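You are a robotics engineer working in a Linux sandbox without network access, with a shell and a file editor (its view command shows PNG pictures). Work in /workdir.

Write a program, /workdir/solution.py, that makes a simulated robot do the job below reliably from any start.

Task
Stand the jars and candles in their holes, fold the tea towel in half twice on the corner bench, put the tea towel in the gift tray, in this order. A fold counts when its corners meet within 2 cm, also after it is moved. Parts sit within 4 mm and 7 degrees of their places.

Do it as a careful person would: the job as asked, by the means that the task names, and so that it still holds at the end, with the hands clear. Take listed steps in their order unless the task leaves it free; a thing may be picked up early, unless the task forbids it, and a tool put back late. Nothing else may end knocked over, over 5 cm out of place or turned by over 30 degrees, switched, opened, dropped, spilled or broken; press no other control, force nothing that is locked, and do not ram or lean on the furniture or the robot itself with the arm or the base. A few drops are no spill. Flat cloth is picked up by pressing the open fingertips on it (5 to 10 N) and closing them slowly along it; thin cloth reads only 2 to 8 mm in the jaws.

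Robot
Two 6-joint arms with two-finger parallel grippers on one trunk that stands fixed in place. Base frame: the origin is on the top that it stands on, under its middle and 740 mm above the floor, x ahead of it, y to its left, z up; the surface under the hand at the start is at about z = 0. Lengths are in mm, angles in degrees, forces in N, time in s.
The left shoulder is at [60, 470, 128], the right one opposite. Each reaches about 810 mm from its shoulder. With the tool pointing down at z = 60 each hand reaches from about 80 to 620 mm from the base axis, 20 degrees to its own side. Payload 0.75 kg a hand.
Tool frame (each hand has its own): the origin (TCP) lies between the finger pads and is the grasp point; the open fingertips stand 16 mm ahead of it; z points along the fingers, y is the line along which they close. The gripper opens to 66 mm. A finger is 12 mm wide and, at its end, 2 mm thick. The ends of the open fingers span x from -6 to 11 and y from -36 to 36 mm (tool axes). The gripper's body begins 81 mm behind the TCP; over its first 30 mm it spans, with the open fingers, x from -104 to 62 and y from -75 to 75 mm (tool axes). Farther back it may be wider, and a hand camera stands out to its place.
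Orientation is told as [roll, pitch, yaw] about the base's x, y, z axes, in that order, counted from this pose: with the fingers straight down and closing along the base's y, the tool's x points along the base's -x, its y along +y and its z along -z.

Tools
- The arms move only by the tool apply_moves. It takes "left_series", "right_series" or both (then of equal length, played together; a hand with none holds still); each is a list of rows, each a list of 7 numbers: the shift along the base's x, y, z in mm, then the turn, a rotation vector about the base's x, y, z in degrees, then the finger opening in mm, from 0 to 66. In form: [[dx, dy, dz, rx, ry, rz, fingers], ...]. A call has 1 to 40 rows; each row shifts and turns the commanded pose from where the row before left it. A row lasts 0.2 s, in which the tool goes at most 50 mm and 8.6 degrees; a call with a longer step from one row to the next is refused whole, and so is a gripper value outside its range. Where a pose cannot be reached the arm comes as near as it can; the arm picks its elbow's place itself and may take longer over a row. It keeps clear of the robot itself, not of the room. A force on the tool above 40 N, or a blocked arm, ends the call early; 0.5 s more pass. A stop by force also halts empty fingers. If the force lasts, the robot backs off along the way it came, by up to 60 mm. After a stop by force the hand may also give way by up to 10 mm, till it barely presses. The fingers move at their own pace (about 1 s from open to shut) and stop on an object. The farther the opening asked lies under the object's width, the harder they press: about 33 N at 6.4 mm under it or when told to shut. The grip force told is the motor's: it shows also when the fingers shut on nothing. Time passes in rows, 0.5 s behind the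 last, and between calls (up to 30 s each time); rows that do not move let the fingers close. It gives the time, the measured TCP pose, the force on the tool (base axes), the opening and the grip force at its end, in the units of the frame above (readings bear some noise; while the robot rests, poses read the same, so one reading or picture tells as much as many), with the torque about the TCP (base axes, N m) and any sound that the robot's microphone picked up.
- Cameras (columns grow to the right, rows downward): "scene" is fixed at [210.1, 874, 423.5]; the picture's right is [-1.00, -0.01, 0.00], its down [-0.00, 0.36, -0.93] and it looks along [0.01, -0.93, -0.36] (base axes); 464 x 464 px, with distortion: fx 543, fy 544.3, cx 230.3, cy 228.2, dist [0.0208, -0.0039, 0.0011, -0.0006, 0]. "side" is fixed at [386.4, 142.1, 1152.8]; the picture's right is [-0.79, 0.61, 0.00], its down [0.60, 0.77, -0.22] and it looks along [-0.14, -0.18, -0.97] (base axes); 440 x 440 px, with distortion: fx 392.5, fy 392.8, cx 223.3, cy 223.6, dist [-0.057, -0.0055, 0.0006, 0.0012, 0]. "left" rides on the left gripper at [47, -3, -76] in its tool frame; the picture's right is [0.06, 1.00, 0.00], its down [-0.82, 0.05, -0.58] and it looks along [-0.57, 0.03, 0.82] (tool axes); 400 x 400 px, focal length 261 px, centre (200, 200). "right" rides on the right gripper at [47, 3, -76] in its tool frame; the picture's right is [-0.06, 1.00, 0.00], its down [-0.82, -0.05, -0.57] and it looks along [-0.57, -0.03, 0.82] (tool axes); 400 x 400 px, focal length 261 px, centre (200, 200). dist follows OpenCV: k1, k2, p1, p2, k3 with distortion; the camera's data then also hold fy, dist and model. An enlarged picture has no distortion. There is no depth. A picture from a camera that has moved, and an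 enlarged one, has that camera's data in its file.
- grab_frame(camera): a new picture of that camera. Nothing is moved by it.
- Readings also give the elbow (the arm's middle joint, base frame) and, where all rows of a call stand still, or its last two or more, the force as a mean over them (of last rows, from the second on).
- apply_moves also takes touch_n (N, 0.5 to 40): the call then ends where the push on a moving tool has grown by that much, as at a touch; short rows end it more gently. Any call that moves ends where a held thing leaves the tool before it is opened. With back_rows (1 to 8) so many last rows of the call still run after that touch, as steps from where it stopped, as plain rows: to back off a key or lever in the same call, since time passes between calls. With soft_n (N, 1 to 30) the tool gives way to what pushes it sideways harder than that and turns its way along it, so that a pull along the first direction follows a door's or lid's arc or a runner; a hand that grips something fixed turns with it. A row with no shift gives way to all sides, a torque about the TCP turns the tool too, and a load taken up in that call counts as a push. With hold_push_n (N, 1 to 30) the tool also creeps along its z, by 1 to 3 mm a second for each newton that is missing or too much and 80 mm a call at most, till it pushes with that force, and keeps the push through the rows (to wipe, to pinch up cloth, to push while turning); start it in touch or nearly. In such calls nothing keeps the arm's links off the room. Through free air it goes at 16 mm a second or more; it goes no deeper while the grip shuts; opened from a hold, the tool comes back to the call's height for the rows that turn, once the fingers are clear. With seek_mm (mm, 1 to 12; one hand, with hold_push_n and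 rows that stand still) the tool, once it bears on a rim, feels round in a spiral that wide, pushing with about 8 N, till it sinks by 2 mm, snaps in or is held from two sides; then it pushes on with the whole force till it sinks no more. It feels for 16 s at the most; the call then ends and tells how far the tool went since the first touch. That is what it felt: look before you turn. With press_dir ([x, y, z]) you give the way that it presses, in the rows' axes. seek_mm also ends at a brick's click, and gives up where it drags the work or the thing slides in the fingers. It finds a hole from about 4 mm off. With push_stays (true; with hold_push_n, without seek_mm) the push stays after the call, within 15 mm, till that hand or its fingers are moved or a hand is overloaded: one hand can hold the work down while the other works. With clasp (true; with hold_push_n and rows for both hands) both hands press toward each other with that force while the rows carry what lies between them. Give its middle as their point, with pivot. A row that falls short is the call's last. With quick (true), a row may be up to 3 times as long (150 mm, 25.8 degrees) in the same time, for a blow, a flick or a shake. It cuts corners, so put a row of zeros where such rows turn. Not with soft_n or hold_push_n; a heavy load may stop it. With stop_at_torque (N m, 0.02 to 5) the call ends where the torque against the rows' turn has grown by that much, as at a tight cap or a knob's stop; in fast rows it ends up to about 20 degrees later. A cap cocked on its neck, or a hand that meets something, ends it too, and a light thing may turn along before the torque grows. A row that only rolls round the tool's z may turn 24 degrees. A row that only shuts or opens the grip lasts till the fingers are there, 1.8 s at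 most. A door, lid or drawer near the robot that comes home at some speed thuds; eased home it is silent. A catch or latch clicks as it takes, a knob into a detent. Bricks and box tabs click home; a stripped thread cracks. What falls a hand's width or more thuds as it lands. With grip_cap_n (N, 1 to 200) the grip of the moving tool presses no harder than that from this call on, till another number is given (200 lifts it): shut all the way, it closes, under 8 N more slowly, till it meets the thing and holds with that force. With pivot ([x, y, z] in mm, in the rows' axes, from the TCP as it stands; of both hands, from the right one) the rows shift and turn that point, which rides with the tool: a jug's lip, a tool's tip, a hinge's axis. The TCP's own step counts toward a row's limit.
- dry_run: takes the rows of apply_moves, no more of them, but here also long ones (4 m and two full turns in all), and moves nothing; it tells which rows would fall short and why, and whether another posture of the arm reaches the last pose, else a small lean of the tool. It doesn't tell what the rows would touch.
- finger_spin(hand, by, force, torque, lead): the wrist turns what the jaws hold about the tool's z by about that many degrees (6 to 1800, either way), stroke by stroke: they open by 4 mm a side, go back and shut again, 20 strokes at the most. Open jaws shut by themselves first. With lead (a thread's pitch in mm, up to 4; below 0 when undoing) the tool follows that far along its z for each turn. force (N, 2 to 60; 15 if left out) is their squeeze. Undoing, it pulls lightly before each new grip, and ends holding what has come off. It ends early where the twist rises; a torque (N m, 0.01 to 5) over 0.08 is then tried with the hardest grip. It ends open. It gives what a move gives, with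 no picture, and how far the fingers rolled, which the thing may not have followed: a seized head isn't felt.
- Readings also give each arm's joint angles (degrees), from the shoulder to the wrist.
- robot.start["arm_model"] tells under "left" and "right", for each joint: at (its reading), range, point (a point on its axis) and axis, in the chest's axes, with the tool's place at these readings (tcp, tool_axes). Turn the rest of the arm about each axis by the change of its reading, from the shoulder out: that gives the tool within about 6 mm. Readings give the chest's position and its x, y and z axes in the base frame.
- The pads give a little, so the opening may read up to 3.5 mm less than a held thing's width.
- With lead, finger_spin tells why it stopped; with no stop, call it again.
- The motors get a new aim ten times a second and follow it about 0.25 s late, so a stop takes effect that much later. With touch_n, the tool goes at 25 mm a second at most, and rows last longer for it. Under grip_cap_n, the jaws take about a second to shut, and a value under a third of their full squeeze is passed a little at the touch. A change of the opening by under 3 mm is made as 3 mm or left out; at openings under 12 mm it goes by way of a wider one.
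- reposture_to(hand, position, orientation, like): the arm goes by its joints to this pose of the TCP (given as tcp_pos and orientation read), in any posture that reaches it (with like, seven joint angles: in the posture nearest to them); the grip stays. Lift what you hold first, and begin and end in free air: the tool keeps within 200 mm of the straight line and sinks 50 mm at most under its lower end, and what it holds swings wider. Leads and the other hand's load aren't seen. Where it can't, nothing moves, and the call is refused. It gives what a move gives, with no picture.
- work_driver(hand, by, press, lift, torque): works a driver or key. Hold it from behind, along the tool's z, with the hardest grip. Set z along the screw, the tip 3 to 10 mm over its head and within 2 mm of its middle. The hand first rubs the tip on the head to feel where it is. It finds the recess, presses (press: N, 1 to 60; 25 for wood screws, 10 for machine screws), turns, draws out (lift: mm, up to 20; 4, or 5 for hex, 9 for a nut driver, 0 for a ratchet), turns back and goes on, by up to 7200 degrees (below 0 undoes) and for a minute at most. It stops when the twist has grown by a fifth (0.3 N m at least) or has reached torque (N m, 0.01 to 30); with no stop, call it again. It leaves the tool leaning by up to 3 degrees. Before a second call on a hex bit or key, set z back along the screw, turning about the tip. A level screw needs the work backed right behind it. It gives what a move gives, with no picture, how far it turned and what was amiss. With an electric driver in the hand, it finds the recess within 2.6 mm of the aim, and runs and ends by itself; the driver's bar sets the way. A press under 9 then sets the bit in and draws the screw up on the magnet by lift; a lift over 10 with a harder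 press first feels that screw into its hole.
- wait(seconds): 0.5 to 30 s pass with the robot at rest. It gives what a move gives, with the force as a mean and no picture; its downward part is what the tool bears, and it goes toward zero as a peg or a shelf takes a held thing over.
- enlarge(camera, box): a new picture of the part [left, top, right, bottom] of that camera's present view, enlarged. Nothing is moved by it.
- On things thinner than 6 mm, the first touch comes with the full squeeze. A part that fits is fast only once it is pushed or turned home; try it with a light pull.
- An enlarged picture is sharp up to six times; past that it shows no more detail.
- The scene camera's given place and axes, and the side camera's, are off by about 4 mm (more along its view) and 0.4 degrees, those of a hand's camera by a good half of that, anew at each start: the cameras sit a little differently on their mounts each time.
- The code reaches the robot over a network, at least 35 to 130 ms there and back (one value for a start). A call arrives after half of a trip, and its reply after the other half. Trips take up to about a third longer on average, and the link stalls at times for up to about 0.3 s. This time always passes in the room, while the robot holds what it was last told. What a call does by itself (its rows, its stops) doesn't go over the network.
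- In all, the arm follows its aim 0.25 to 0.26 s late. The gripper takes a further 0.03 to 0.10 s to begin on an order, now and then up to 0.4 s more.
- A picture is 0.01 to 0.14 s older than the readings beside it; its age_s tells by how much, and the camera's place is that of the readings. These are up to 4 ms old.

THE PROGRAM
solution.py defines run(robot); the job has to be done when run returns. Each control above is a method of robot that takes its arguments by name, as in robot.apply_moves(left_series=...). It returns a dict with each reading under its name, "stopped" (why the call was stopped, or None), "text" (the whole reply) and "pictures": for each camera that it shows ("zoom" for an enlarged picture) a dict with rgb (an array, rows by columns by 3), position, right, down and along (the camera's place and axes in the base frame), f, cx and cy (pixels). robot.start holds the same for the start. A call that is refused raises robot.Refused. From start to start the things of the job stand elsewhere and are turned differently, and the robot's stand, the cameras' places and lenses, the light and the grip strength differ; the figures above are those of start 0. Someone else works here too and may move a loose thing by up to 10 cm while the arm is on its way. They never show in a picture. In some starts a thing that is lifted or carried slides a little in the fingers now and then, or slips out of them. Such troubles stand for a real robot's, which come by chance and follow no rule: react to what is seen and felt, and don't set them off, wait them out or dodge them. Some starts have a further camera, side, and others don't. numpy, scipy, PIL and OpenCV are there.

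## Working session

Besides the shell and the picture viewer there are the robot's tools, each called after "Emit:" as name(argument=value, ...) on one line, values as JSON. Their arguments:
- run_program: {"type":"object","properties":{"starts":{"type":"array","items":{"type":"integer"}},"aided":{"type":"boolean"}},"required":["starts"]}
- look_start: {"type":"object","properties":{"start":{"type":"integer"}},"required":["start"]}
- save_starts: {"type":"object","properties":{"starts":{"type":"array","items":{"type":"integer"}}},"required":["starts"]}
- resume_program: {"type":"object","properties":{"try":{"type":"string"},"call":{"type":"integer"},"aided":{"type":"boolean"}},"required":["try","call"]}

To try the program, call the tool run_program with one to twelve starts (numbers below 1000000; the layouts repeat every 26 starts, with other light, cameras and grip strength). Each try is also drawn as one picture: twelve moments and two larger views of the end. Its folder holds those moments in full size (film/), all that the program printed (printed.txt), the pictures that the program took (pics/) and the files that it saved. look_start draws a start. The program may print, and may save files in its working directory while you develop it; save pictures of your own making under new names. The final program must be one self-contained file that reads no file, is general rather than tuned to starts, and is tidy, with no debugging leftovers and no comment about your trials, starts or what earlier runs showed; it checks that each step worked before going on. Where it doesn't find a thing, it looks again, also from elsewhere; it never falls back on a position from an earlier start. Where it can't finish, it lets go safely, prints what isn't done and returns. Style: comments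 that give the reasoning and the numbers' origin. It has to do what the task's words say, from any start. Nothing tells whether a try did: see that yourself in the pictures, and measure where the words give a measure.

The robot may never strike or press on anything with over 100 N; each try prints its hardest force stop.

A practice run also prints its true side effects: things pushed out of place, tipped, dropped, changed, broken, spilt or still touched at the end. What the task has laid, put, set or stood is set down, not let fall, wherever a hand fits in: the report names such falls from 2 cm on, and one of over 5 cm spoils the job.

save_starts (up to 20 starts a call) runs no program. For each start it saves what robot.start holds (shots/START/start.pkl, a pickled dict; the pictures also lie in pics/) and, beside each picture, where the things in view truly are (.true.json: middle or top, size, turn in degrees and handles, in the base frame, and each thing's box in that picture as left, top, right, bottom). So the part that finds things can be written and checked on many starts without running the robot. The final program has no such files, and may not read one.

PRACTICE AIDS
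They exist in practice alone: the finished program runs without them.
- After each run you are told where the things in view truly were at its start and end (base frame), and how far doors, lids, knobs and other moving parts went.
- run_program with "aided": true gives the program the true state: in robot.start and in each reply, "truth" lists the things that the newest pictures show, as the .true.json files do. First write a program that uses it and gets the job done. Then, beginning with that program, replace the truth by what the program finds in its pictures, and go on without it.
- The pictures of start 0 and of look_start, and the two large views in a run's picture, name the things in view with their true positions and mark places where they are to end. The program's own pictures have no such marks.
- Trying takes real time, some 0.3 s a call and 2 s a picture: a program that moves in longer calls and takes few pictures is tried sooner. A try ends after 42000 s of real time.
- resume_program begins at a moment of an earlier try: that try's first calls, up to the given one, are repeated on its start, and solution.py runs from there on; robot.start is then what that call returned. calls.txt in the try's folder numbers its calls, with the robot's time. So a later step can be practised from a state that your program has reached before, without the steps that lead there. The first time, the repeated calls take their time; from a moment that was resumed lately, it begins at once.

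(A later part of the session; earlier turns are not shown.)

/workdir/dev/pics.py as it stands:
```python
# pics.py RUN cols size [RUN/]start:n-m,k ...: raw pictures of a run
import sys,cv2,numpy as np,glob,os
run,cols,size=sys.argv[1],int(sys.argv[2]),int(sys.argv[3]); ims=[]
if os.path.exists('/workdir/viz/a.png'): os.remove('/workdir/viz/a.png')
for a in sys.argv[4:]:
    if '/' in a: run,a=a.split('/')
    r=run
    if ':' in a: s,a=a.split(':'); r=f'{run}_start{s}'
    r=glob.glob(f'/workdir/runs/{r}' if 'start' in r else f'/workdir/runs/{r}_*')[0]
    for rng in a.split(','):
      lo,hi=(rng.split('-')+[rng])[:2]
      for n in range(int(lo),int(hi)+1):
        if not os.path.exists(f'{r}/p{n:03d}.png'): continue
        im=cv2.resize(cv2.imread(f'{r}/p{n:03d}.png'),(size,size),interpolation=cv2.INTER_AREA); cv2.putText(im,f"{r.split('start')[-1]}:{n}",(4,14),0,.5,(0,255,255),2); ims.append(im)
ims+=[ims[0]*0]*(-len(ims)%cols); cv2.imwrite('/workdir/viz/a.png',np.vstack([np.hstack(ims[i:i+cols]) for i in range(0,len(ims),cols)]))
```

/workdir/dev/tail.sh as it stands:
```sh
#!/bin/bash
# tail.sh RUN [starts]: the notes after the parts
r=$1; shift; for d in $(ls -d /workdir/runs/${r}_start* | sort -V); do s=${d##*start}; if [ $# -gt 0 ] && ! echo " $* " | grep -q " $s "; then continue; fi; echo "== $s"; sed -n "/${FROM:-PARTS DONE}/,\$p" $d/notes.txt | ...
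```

View /workdir/viz/a.png

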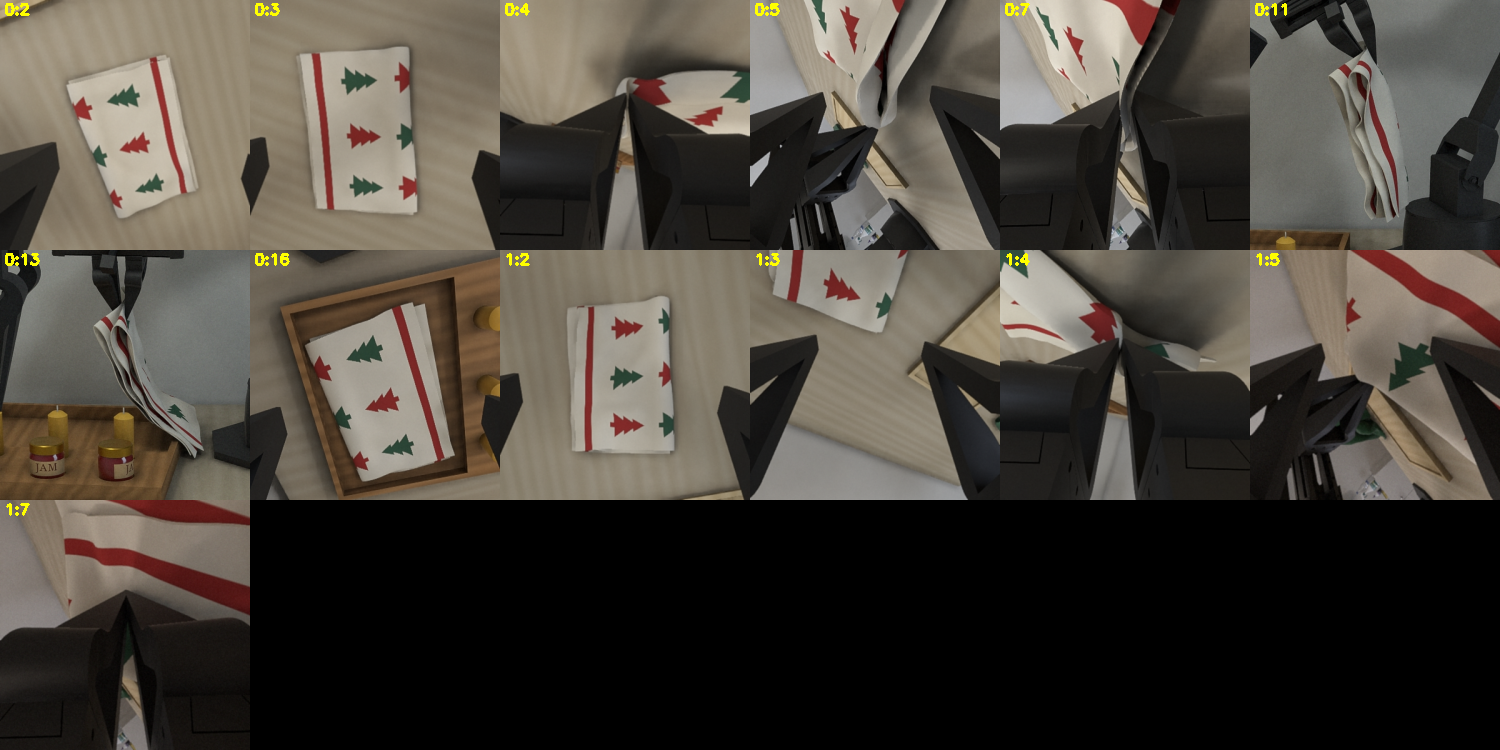

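```bash
cd /workdir && sed -n 1,14p runs/111_start1/log.txt | cut -c1-330; cat src/45_eyes.py; sed -n 1,159p src/10_core.py
```

```text
#1 pic 1 {'camera': 'left'} 
#2 t=821.9 apply left_s=2 right_=2 l [354.2, 88.6, 321.2] [-13.1, 33.3, 67.1] F[-1.2, -0.4, -3.7] o65.9 g0.1 | r [289.3, -330.5, 281.8] [1.7, 1.6, -2.5] F[3.8, 3.7, 4.2] o65.9 g0.0
#3 pic 2 {'camera': 'left', 'box': [91, 32, 301, 242]} 
#4 t=829.0 apply left_s=11 right_=11 l [391.3, 78.1, 71.5] [0.2, 3.3, 31.8] F[0.8, -0.3, 1.4] o0.0 g19.3 | r [423.4, -83.4, 73.4] [2.6, -14.6, 56.1] F[2.5, 0.5, 2.6] o0.0 g17.7
#5 t=830.2 apply left_s=3 right_=3 l [390.7, 77.8, 36.0] [0.5, 2.6, 31.8] F[1.5, -1.4, 1.9] o0.0 g19.9 | r [426.9, -80.3, 36.2] [2.5, -14.8, 56.3] F[1.3, 1.2, 3.0] o0.0 g17.7
#6 t=831.6 apply left_s=4 right_=4 l [390.5, 76.9, 21.2] [0.2, 2.5, 31.7] F[0.6, -0.1, 5.1] o0.0 g19.8 | r [427.7, -79.8, 22.9] [2.5, -15.2, 56.2] F[0.3, 1.8, 9.7] o0.0 g17.4
#7 t=832.5 apply left_s=2 right_=2 hold_p=3 l [390.4, 77.0, 21.1] [0.2, 2.5, 31.7] F[0.3, 0.3, 5.5] o0.0 g18.9 | r [427.7, -80.0, 22.8] [2.5, -15.2, 56.2] F[0.7, 1.1, 9.3] o0.0 g17.9
#8 t=836.7 apply left_s=18 right_=18 hold_p=3 l [471.1, 48.5, 21.7] [-0.1, 2.8, 31.2] F[-9.1, 6.7, 4.8] o0.0 g20.1 | r [337.0, -56.4, 23.9] [2.7, -14.7, 55.9] F[-3.0, -5.1, 1.4] o0.0 g17.9
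#9 t=838.1 apply left_s=4 right_=4 l [471.7, 55.2, 55.9] [1.3, 2.9, 31.5] F[4.2, -2.8, -1.2] o0.0 g19.7 | r [336.8, -57.3, 72.6] [2.9, -12.3, 56.0] F[-1.3, -0.3, -3.7] o0.0 g17.6
   TEXT ['left hand out of reach, approached as far as the arm can: row 4 (row 4: the arm is stretched; short by 17.0 mm and 0.0 degrees)']
#10 t=839.4 apply left_s=30 right_=30 l [459.6, 68.7, 137.5] [0.1, 2.4, 31.3] F[-1.0, -0.1, -3.1] o65.9 g0.1 | r [340.8, -58.3, 143.9] [3.0, -12.4, 56.1] F[-0.4, 0.0, -3.3] o65.9 g0.0
   TEXT ['left hand out of reach, approached as far as the arm can: row 3 (row 3: the arm is stretched; short by 10.0 mm and 0.0 degrees)']
#11 pic 3 {'camera': 'left'} 
#12 t=842.2 apply right_=9 r [290.4, -324.5, 284.4] [1.2, 0.6, -2.3] F[3.6, 3.2, 2.4] o65.9 g0.0


# ---------------------------------------------------------------- the hand cameras

CAMERA_PLACE = {LEFT: vec(47, -3, -76), RIGHT: vec(47, 3, -76)}
# The middle of what the open fingers leave clear in a hand camera's picture, in tool axes.
CLEAR_VIEW = unit(vec(-0.38, 0, 0.92))


def looking_at(hand, eye, target, facing):
    """The tool pose with the camera at `eye` and `target` in clear view, its far side toward `facing`."""
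    axes = tool_axes(facing)
    now, wanted = axes @ CLEAR_VIEW, unit(target - eye)
    axes = turn(unit(np.cross(now, wanted)) * np.degrees(np.arccos(np.clip(now @ wanted, -1, 1)))) @ axes
    return eye - axes @ CAMERA_PLACE[hand], axes


class Eyes:
    """Takes the hand cameras' pictures, and keeps the tray and the arms' errors up to date by them."""

    def __init__(self, body):
        self.body, self.robot = body, body.robot
        self.survey = Survey(body)
        self.mount, self.room, self.tint = {}, {}, dict.fromkeys(HANDS)
        for hand in HANDS:
            shot = self.robot.start["pictures"][hand]
            told = Rotation.from_matrix(np.array([shot["right"], shot["down"], shot["along"]]).T).as_matrix()
            self.mount[hand] = [CAMERA_PLACE[hand].copy(), body.arm[hand].read_axes.T @ told]
            picture = self.picture(hand, shot)
            self.measure_mount(picture)
            clear = np.pad(~picture.fingers(66), 1)
            self.room[hand] = (ndimage.distance_transform_edt(clear) - ndimage.distance_transform_edt(~clear))[1:-1, 1:-1]

    @property
    def tray(self):
        return self.survey.tray

    def measure_mount(self, picture):
        offset, share = camera_offset(picture)
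        if share > 0.7:
            self.mount[picture.hand][0] += offset
        return share > 0.7

    def lens(self, hand, tool, shot):
        (place, axes), (mount_place, mount_axes) = tool, self.mount[hand]
        return Lens(place + axes @ mount_place, axes @ mount_axes, shot["f"], vec(shot["cx"], shot["cy"]))

    def picture(self, hand, shot):
        arm = self.body.arm[hand]
        picture = Picture(hand, shot["rgb"], self.lens(hand, arm.pose, shot), arm.pose, arm.opening, self.tint[hand])
        picture.shot, picture.read_pose = shot, (arm.read_place, arm.read_axes)
        return picture

    def refresh(self, picture):
        picture.tool = self.body.arm[picture.hand].bias.true_pose(*picture.read_pose)
        picture.lens = self.lens(picture.hand, picture.tool, picture.shot)

    def look(self, hand, points=None, margin=0.0):
        """A new picture; with `points`, enlarged to hold them and `margin` mm around them."""
        if points is not None:
            shot = self.robot.start["pictures"][hand]
            size = shot["rgb"].shape[0]
            lens = self.lens(hand, self.body.arm[hand].pose, shot)
            around = np.reshape(points, (-1, 1, 3)) + margin * raised(circle(8), 0)
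            pixels = np.clip(np.nan_to_num(lens.pixels(around.reshape(-1, 3))), 0, size)
            low, high = pixels.min(0), pixels.max(0)
            side = int(np.clip((high - low).max(), size / 5, size))
            left, top = np.clip((low + high - side) / 2, 0, size - side).astype(int).tolist()
            if side < 0.9 * size:
                reply = self.robot.enlarge(camera=hand, box=[left, top, left + side, top + side])
                return self.picture(hand, reply["pictures"]["zoom"])
        return self.picture(hand, self.robot.grab_frame(camera=hand)["pictures"][hand])

    def room_in_view(self, hand, pose, points):
        """How many pixels the worst of `points` would lie clear of the open fingers and the picture's rim."""
        lens = self.lens(hand, pose, self.robot.start["pictures"][hand])
        return sample(self.room[hand], lens.pixels(np.array(points)), -300.0).min()

    def look_at_tray(self, hand):
        corners = TRAY_HALF * [[1, 1], [1, -1], [-1, -1], [-1, 1]]
        return self.look(hand, self.tray.to_base(corners, TRAY_TOP), 40)

    def track_tray(self, picture, least=60):
        """Learns from a picture that shows the tray where it is expected; says whether it did."""
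        spread = np.sqrt(np.diag(self.survey.doubt(picture)))
        fit = lambda start: fit_tray(picture, self.tray, 3 * spread + [1, 1, 1, 5, 5, 5], (12, 9, 6, 4, 2.5), start)
        best = fit(np.zeros(6))
        if best[3] < 0.9:
            best = max(best, fit(self.aim_at_tray(picture, self.tray)), key=lambda result: result[2])
        change, information, count, share = best
        if count < least or share < 0.62 or self.survey.surprise(picture, change, information) > 40:
            return False
        self.survey.learn(picture, change, information)
        self.refresh(picture)
        return True

    @staticmethod
    def aim_at_tray(picture, tray):
        """The camera's turn that best lays the tray's outline over the wood in the picture."""
        own = Plan(-TRAY_HALF + 4, TRAY_HALF, 10.0).xy.reshape(-1, 2)
        points = tray.to_base(own, TRAY_TOP)
        rim, outward = box_sides(0, TRAY_HALF, 20)
        around = tray.to_base(rim + 14 * outward, TRAY_TOP / 2)
        wood = blur(1.0 * picture.wood - picture.bench, 1.5)

        def score(turned):
            lens = picture.lens.moved(vec(picture.lens.axes @ turned, 0, 0, 0))
            return sample(wood, lens.pixels(points)).sum() - 2 * sample(wood, lens.pixels(around)).sum()

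        best = np.zeros(3)
        for step, count in ((2.0, 4), (0.7, 2)):
            steps = step * np.arange(-count, count + 1)
            best = max((best + (a, b, c) for a in steps for b in steps for c in (-1.5 * step, 0, 1.5 * step)), key=score)
        return vec(picture.lens.axes @ best, 0, 0, 0)

    def find_tray(self, picture):
        """Looks for the tray anywhere in the picture; says whether it was found."""
        fits = []
        for pose in search_tray(picture):
            _, _, count, share = fit = fit_tray(picture, Tray(pose), [3, 3, 3, 25, 25, 12], (12, 9, 6, 4, 2.5))
            if count > 90 and share > 0.68:
                fits.append((count * share ** 2, pose, fit))
        if not fits:
            return False
        _, pose, (change, information, _, _) = max(fits, key=lambda entry: entry[0])
        self.survey.restart_tray(pose)
        self.survey.learn(picture, change, information)
        self.refresh(picture)
        return True
from itertools import combinations, product

import numpy as np
import cv2
from scipy import ndimage
from scipy.optimize import least_squares, linear_sum_assignment
from scipy.spatial.transform import Rotation, Slerp

# All lengths are in mm, all angles in degrees, all places in the base frame.

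LEFT, RIGHT = "left", "right"
HANDS = (LEFT, RIGHT)
SIDE = {LEFT: 1, RIGHT: -1}
OTHER = {LEFT: RIGHT, RIGHT: LEFT}
UP = np.array([0.0, 0.0, 1.0])


class Trouble(Exception):
    """A step did not work, and trying it again did not help."""


# ---------------------------------------------------------------- geometry

def vec(*parts):
    return np.hstack(parts).astype(float)


def on_bench(v):
    return vec(v[:2], 0)


def norm(v):
    return float(np.linalg.norm(v))


def unit(v):
    return np.asarray(v, float) / max(norm(v), 1e-9)


def wrap(angle):
    return (angle + 180.0) % 360.0 - 180.0


def heading(v):
    return float(np.degrees(np.arctan2(v[1], v[0])))


def toward(angle):
    return np.array([np.cos(np.radians(angle)), np.sin(np.radians(angle)), 0.0])


def turn(rotvec):
    return cv2.Rodrigues(np.radians(np.asarray(rotvec, float)))[0]


def rotvec(matrix):
    return Rotation.from_matrix(matrix).as_rotvec(degrees=True)


def turn_y(angle):
    return turn([0, angle, 0])


def turn_z(angle):
    return turn([0, 0, angle])


FINGERS_DOWN = np.diag([-1.0, 1.0, -1.0])


def tool_axes(yaw, lean=0.0):
    """Tool axes with the hand camera facing `yaw` and the fingers leaning that way by `lean`.

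    The lean is about the closing line, so both fingertips stay at one height."""
    return turn_z(yaw) @ turn_y(-lean) @ FINGERS_DOWN


# ---------------------------------------------------------------- arm kinematics

# From robot.start["arm_model"]: the elbow lies 300 mm along and 60 mm ahead of the upper arm,
# the wrist's middle 300 mm beyond it and the TCP 200 mm beyond that.
SHOULDER = {hand: vec(60, 470 * SIDE[hand], 128) for hand in HANDS}
UPPER_ARM, FOREARM, HAND_LENGTH = vec(60, 0, 300), 300.0, 200.0
FINGERTIP = 16.0
# The joints' ranges with a margin. The shoulder leans back by 28 degrees at most, which keeps
# the elbow off the wall and the cabinet; the wrist stays off its singular straight posture.
JOINT_LOW = vec(-40, -28, 19, -145, 12, -168)
JOINT_HIGH = vec(115, 67, 163, 145, 122, 168)


def links(hand, q):
    """The axes of each link, and the places of elbow, wrist and TCP, at joint angles q."""
    s = -SIDE[hand]
    frames = [turn_z(s * q[0])]
    for step in (turn_y(q[1]), turn_y(q[2]), turn_z(s * q[3]), turn_y(q[4]), turn_z(s * q[5])):
        frames.append(frames[-1] @ step)
    elbow = SHOULDER[hand] + frames[1] @ UPPER_ARM
    wrist = elbow + FOREARM * frames[2][:, 2]
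    return frames, elbow, wrist, wrist + HAND_LENGTH * frames[5][:, 2]


def joints(hand, place, axes):
    """Joint angles (elbow up) for a TCP pose; beyond reach, those of the stretched arm."""
    s = -SIDE[hand]
    w = place - HAND_LENGTH * axes[:, 2] - SHOULDER[hand]
    upper = norm(UPPER_ARM)
    bend = np.arccos(np.clip((w @ w - upper ** 2 - FOREARM ** 2) / (2 * upper * FOREARM), -1, 1))
    rise = np.arctan2(np.hypot(w[0], w[1]), w[2]) - np.arctan2(
        FOREARM * np.sin(bend), upper + FOREARM * np.cos(bend))
    q1 = np.degrees(rise - np.arctan2(UPPER_ARM[0], UPPER_ARM[2]))
    pitch = np.degrees(rise + bend)
    m = (turn_z(heading(w)) @ turn_y(pitch)).T @ axes
    return vec(s * heading(w), q1, pitch - q1, s * heading(m[:, 2]),
               np.degrees(np.arccos(np.clip(m[2, 2], -1, 1))), s * heading((-m[2, 0], m[2, 1])))


def joint_margin(hand, place, axes):
    """Degrees left to the nearest end of a joint's range; below 0 if out of reach."""
    q = joints(hand, place, axes)
    return float(min((q - JOINT_LOW).min(), (JOINT_HIGH - q).min()))


def joint_lag(hand, q):
    """How far each joint's command stands from the joint: by weight, and either way by friction.

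    Fitted to resting readings: both grow with the lever of the links that a joint carries."""
    frames, *places = links(hand, q)
    elbow, wrist, tcp = ((place - SHOULDER[hand]) @ frames[0][:, 0] / 400 for place in places)
    outer = 0.77 * wrist + 0.23 * tcp
    sag = vec(0, 0.45 * elbow + 0.9 * outer, 0.55 * (outer - elbow), 0, 0, 0)
    return -sag, vec(0.1, 0.42, 0.1, 0.06, 0.2, 0.08) + vec(0, 0.47, 0.8, 0, 0, 0) * abs(sag)


# The hand as balls (x, y, z, radius) in tool axes, from the given sizes and from pictures: one shut
# finger from its tip on; then the rail, motor, hand camera, the wide mount opposite to it, and wrist.
FINGER_BALLS = np.array([[4, 1, 8, 9], [2, 10, -15, 17], [-2, 17, -42, 25]], float)
HAND_BALLS = np.array([[-10, 55, -75, 38], [-10, -55, -75, 38], [-12, 0, -80, 38], [-15, 0, -115, 42],
                       [48, 0, -78, 18], [-65, 0, -120, 25], [-100, 0, -110, 28], [0, 0, -160, 45],
                       [0, 0, -200, 45]], float)
# The trunk: a post 100 mm high, and a mast that leans back from it.
TRUNK_BALLS = np.array([[0, 0, z, 52] for z in (10, 45, 80)] + [[-0.3 * z, 0, 100 + z, 28] for z in range(30, 500, 35)])


def arm_balls(hand, place, axes, opening):
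    _, elbow, wrist, _ = links(hand, joints(hand, place, axes))
    finger = FINGER_BALLS + [0, opening / 2, 0, 0]
    own = np.vstack([finger, finger * [1, -1, 1, 1], HAND_BALLS])
    forearm = [vec(wrist + share * (elbow - wrist), 35) for share in np.linspace(0.15, 1, 7)]
    return np.vstack([np.c_[place + own[:, :3] @ axes.T, own[:, 3]], forearm])


def ball_gap(these, those):
    return float((np.linalg.norm(these[:, None, :3] - those[:, :3], axis=2) - these[:, 3:] - those[:, 3]).min())


def clearance(poses, opening=66.0):
    """The least gap that arms in these poses leave to each other and to the trunk."""
    balls = [arm_balls(hand, *pose, opening) for hand, pose in poses.items()]
    return min(ball_gap(these, those) for these, those in combinations(balls + [TRUNK_BALLS], 2))
```

```bash
cd /workdir && python3 dev/pics.py 102 5 300 4:130-132 16:112,113 4:100,104,108,112,116 16:120,124,128,132,136 2:88,92,96,104,108
```

```text
(no output)
```

View /workdir/viz/a.png

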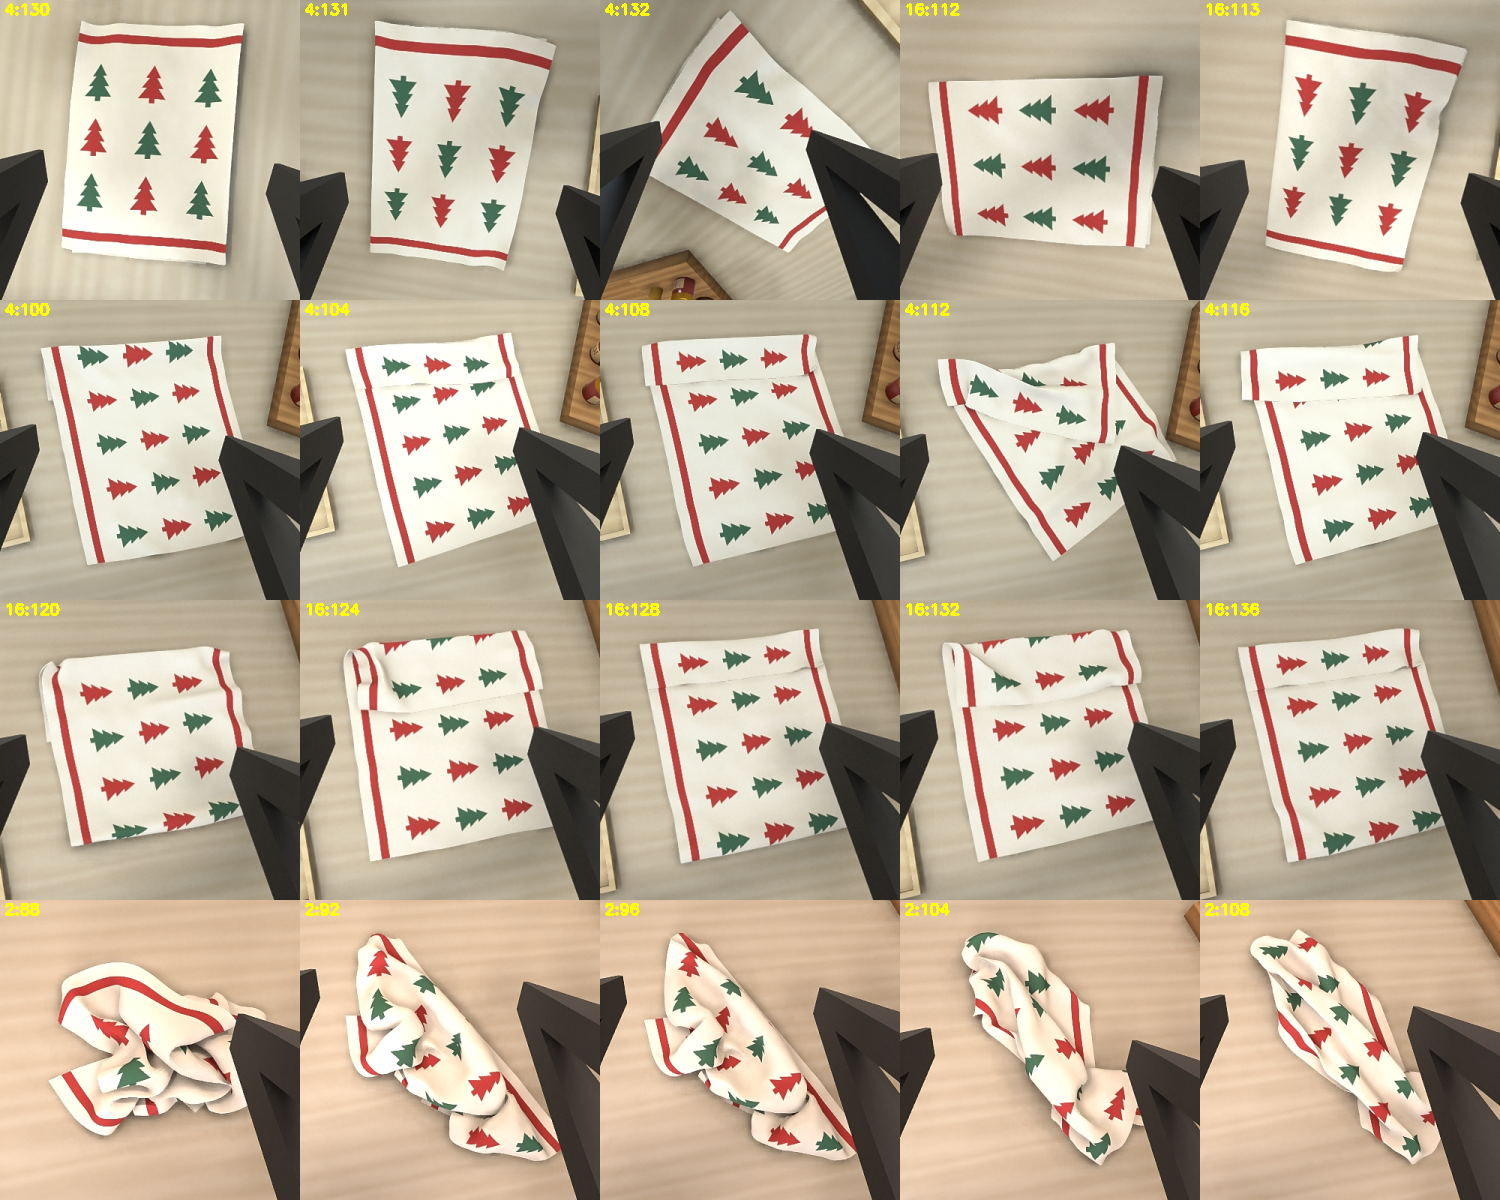

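```bash
cd /workdir && W=200 dev/tail.sh 102 0 6 1 5 10 | grep -v "QUARTER\|take_q\|lay_in\|TRAY B" 
```

```text
== 0
#287 t417 PARTS DONE; GAP 65.03366846465688
#292 t420 LOOK [84, 85, 86, 87] (387,120,2) (318,-9,1) (394,-110,1) (404,79,1) gaps [146, 189, 44, 126, 230, 123]
#298 t440 pull_apart Cloth [C1(388,104,0)L54..C1(506,-20,0)L122] -> True  open 0.0 0.0
#303 t446 LOOK [88, 89, 90, 91] (500,148,1) (262,49,1) (150,-73,1) (494,-70,1) gaps [257, 344, 218, 165, 413, 260]
#313 t479 hang_out [C1(498,130,0)L103,C-1(491,-50,0)L327] -> True  open 43.8 44.4
#318 t484 LOOK [92, 93, 94, 95] (451,146,1) (220,134,3) (219,-137,1) (475,-125,4) gaps [231, 256, 272, 271, 365, 363]
#318 t484 FLAT Layer(211,3,0)a1.6n14 shear 2.7
#325 t501 stretch {l:(233,118,0), r:(491,-96,0)} 19.4 -> None  open 0.0 0.0
#330 t507 LOOK [96, 97, 98, 99] (454,142,1) (212,143,3) (221,-133,1) (485,-129,2) gaps [242, 264, 272, 276, 360, 385]
#340 t539 fold_across Layer(210,10,0)a0.5n14 -> (295,20,0)  open 23.7 23.7
#342 t545 HALF [100] Half(300,23,0)a-179 e1/1 s4/4 c196/196 (400,160,2) (393,161,1) (400,-113,1) (401,-113,3) gaps [7, 2, 273, 274, 273, 274]
#350 t573 HALF [101] Half(335,61,0)a-96 e2/2 s6/1 c198/199 (213,175,2) (213,171,1) (481,136,1) (481,137,3) gaps [4, 2, 270, 270, 270, 270]
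#374 t616 fold_over -> True  open 20.4 19.8
== 1
#311 t453 PARTS DONE; GAP 45.53846153846155
#316 t456 LOOK [88, 89, 90, 91] (453,91,2) (379,-39,2) (410,-142,1) (511,25,1) gaps [149, 195, 87, 107, 236, 146]
#322 t476 pull_apart Cloth [C-1(544,23,0)L127..C-1(374,55,0)L79] -> True  open 0.0 0.0
#327 t483 LOOK [92, 93, 94, 95] (496,108,2) (293,9,2) (135,-108,1) (481,-87,1) gaps [225, 346, 195, 196, 420, 211]
#337 t517 hang_out [C1(498,91,0)L89,C-1(498,-101,0)L272] -> True  open 43.7 44.0
#342 t522 LOOK [96, 97, 98, 99] (465,122,1) (199,95,4) (200,-175,1) (435,-146,1) gaps [267, 236, 269, 270, 398, 337]
#342 t522 FLAT Layer(198,-36,0)a2.8n15 shear 0.7
#352 t556 fold_across Layer(198,-36,0)a2.8n15 -> (295,-26,0)  open 24.1 23.7
#354 t559 HALF [100] Half(299,-25,0)a-179 e-0/0 s11/1 c197/197 (390,114,1) (370,84,1) (389,-173,3) (391,-161,2) gaps [36, 12, 275, 257, 287, 245]
#362 t586 HALF [101] Half(353,8,0)a-96 e2/2 s15/0 c201/198 (223,121,1) (245,103,1) (504,76,3) (490,81,2) gaps [28, 14, 269, 260, 284, 245]
#367 t592 LOOK [102, 103, 104, 105] (223,121,1) (245,103,1) (504,76,3) (490,81,2) gaps [28, 14, 269, 260, 284, 245]
#372 t609 STOP row 7 (right hand): the held thing left the tool; the commanded pose is now the
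#385 t642 hang_out [C-1(231,-74,0)L188,C1(460,-110,0)L194] -> True  open 43.7 44.0
#390 t646 LOOK [106, 107, 108, 109] (423,124,1) (255,98,11) (242,-165,1) (420,-151,1) gaps [170, 178, 275, 263, 341, 298]
#400 t679 hang_out [C-1(239,90,0)L265,C1(244,-148,0)L283] -> True  open 44.4 43.7
#405 t684 LOOK [110, 111, 112, 113] (192,105,1) (468,100,13) (447,-160,3) (210,-169,6) gaps [276, 237, 274, 261, 367, 372]
#405 t684 FLAT Layer(205,-32,0)a2.0n15 shear -1.0
#414 t702 stretch {r:(230,-150,0), l:(473,93,0)} 9.8 -> None  open 0.0 0.0
#419 t708 LOOK [114, 115, 116, 117] (191,102,1) (471,106,12) (443,-157,3) (204,-175,5) gaps [280, 239, 277, 264, 361, 387]
#429 t741 fold_across Layer(200,-38,0)a3.0n13 -> (295,-26,0)  open 23.7 24.1
#431 t745 HALF [118] Half(301,-26,0)a-180 e-1/0 s6/4 c198/197 (389,112,1) (385,99,3) (392,-168,3) (391,-166,1) gaps [13, 3, 278, 267, 280, 265]
#439 t773 HALF [119] Half(351,6,0)a-99 e0/2 s6/1 c199/198 (226,125,1) (235,116,3) (497,69,3) (494,69,1) gaps [12, 3, 273, 266, 276, 263]
#463 t815 fold_over -> True  open 19.6 20.4
== 5
#301 t431 PARTS DONE; GAP 61.32636609711204
#306 t434 LOOK [86, 87, 88, 89] (382,89,2) (315,-38,1) (332,-131,1) (457,47,1) gaps [143, 217, 85, 94, 225, 165]
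#312 t453 pull_apart Cloth [C-1(461,74,0)L74..C-1(495,42,0)L103] -> True  open 0.0 0.0
#317 t460 LOOK [90, 91, 92, 93] (502,143,2) (290,38,1) (132,-65,1) (472,-19,4) gaps [236, 343, 164, 188, 424, 190]
#327 t493 hang_out [C1(496,124,0)L151,C-1(499,-24,0)L378] -> True  open 43.9 43.9
#332 t498 LOOK [94, 95, 96, 97] (452,159,1) (220,141,3) (219,-131,1) (481,-99,9) gaps [232, 264, 259, 272, 372, 354]
#332 t498 FLAT Layer(209,11,0)a1.8n15 shear 0.8
#342 t531 fold_across Layer(209,11,0)a1.8n15 -> (295,20,0)  open 23.8 23.8
#344 t537 HALF [98] Half(299,15,0)a179 e0/-1 s9/3 c196/195 (403,155,1) (384,145,1) (399,-127,4) (384,-102,3) gaps [21, 29, 257, 272, 282, 247]
#352 t564 HALF [99] Half(329,67,0)a-96 e0/2 s12/2 c200/197 (208,180,1) (215,167,1) (485,142,4) (458,127,3) gaps [14, 30, 255, 271, 279, 246]
#360 t580 HALF [100] Half(335,61,0)a-90 e0/2 s12/2 c200/197 (202,160,1) (208,148,1) (482,152,4) (456,135,3) gaps [13, 31, 255, 274, 280, 248]
#384 t622 fold_over -> True  open 20.5 20.2
== 6
#285 t419 PARTS DONE; GAP 43.53846153846155
#290 t422 LOOK [83, 84, 85, 86] (426,79,2) (348,-48,1) (391,-160,1) (483,32,1) gaps [149, 212, 73, 119, 241, 156]
#296 t443 pull_apart Cloth [C1(380,-143,0)L63..C-1(337,45,0)L87] -> True  open 0.0 0.0
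#301 t450 LOOK [87, 88, 89, 90] (492,117,2) (279,13,1) (132,-99,1) (480,-107,1) gaps [237, 348, 224, 184, 419, 234]
#311 t485 hang_out [C1(495,102,0)L102,C-1(478,-87,0)L225] -> True  open 43.5 44.5
#316 t490 LOOK [91, 92, 93, 94] (468,137,5) (216,116,3) (214,-155,1) (457,-134,1) gaps [252, 243, 271, 271, 387, 347]
#316 t490 FLAT Layer(211,-18,0)a2.8n14 shear 3.1
#323 t506 stretch {l:(231,97,0), r:(494,-112,0)} 21.7 -> None  open 0.0 0.0
#328 t513 LOOK [95, 96, 97, 98] (468,134,5) (207,126,3) (219,-148,1) (463,-136,1) gaps [261, 244, 270, 274, 376, 366]
#338 t546 fold_across Layer(210,-7,0)a1.5n15 -> (295,-8,0)  open 23.8 24.1
#340 t552 HALF [99] Half(303,-5,0)a179 e-0/0 s3/4 c196/197 (395,126,4) (396,128,1) (390,-146,1) (391,-145,2) gaps [3, 1, 271, 274, 272, 273]
#348 t581 HALF [100] Half(352,20,0)a-100 e1/1 s5/2 c199/198 (234,139,3) (235,141,1) (497,75,1) (496,78,2) gaps [3, 3, 269, 270, 270, 268]
#372 t624 fold_over -> True  open 20.4 19.7
== 10
#305 t453 PARTS DONE; GAP 46.911454525584865
#310 t456 LOOK [86, 87, 88, 89] (440,201,1) (372,74,3) (413,-23,1) (511,130,22) gaps [144, 182, 102, 105, 225, 151]
#316 t477 pull_apart Cloth [C1(448,182,0)L43..C1(361,106,0)L124] -> True  open 0.0 0.0
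#321 t485 LOOK [90, 91, 92, 93] (494,178,2) (301,105,2) (127,-27,1) (483,7,1) gaps [206, 357, 171, 218, 420, 206]
#338 t545 hang_out [C1(500,158,0)L95,C-1(479,13,0)L146] -> True  open 44.1 44.3
#343 t550 LOOK [94, 95, 96, 97] (466,190,1) (203,162,4) (209,-109,1) (470,-83,1) gaps [264, 262, 273, 271, 394, 362]
#343 t550 FLAT Layer(203,29,0)a3.2n15 shear 3.2
#352 t569 stretch {l:(223,144,0), r:(487,-66,0)} 22.5 -> None  open 0.0 0.0
#357 t575 LOOK [98, 99, 100, 101] (462,184,1) (197,168,3) (218,-102,1) (479,-87,1) gaps [265, 261, 271, 270, 375, 380]
#367 t606 fold_across Layer(208,36,0)a1.9n15 -> (295,48,0)  open 23.8 23.6
#369 t610 HALF [102] Half(292,57,0)a-176 e2/0 s12/2 c196/184 (376,203,2) (380,173,1) (396,-85,2) (395,-70,3) gaps [30, 15, 273, 258, 288, 243]
#374 t616 LOOK [103, 104, 105, 106] (376,203,2) (380,173,1) (396,-85,2) (395,-70,3) gaps [30, 15, 273, 258, 288, 243]
#384 t648 hang_out [C-1(203,164,0)L183,C1(198,-68,0)L194] -> True  open 44.3 43.9
#389 t653 LOOK [107, 108, 109, 110] (438,185,1) (243,143,12) (263,-119,1) (456,-90,2) gaps [199, 195, 275, 262, 350, 315]
#399 t687 hang_out [C-1(235,134,0)L307,C1(259,-102,0)L206] -> True  open 43.9 43.6
#404 t692 LOOK [111, 112, 113, 114] (215,185,1) (455,165,13) (458,-87,3) (224,-89,1) gaps [241, 234, 274, 252, 364, 343]
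#404 t692 FLAT Layer(221,48,0)a-0.7n10 shear -0.3
#414 t724 fold_across Layer(221,48,0)a-0.7n10 -> (295,48,0)  open 23.6 23.9
#416 t727 HALF [115] Half(303,53,0)a179 e2/2 s5/7 c196/196 (397,194,1) (396,178,3) (395,-88,3) (393,-79,1) gaps [16, 9, 273, 266, 282, 257]
#424 t754 HALF [116] Half(324,55,0)a-97 e2/6 s5/-1 c196/197 (204,176,1) (218,166,3) (469,133,3) (460,132,1) gaps [17, 9, 259, 253, 268, 244]
#432 t770 HALF [117] Half(334,63,0)a-91 e2/3 s6/1 c196/198 (197,168,1) (212,161,3) (473,154,3) (464,152,1) gaps [16, 9, 267, 261, 276, 252]
#439 t784 STOP row 4 (right hand): the held thing left the tool; the commanded pose is now the
#456 t809 fold_over -> False  open 44.3 44.5
#458 t813 HALF [118] Half(335,100,0)a-114 e1/1 s5/2 c196/195 (246,248,1) (252,237,3) (499,129,3) (491,131,1) gaps [12, 8, 271, 269, 279, 261]
#483 t850 fold_over -> True  open 20.2 19.6
#485 t853 TROUBLE bad quarter
```

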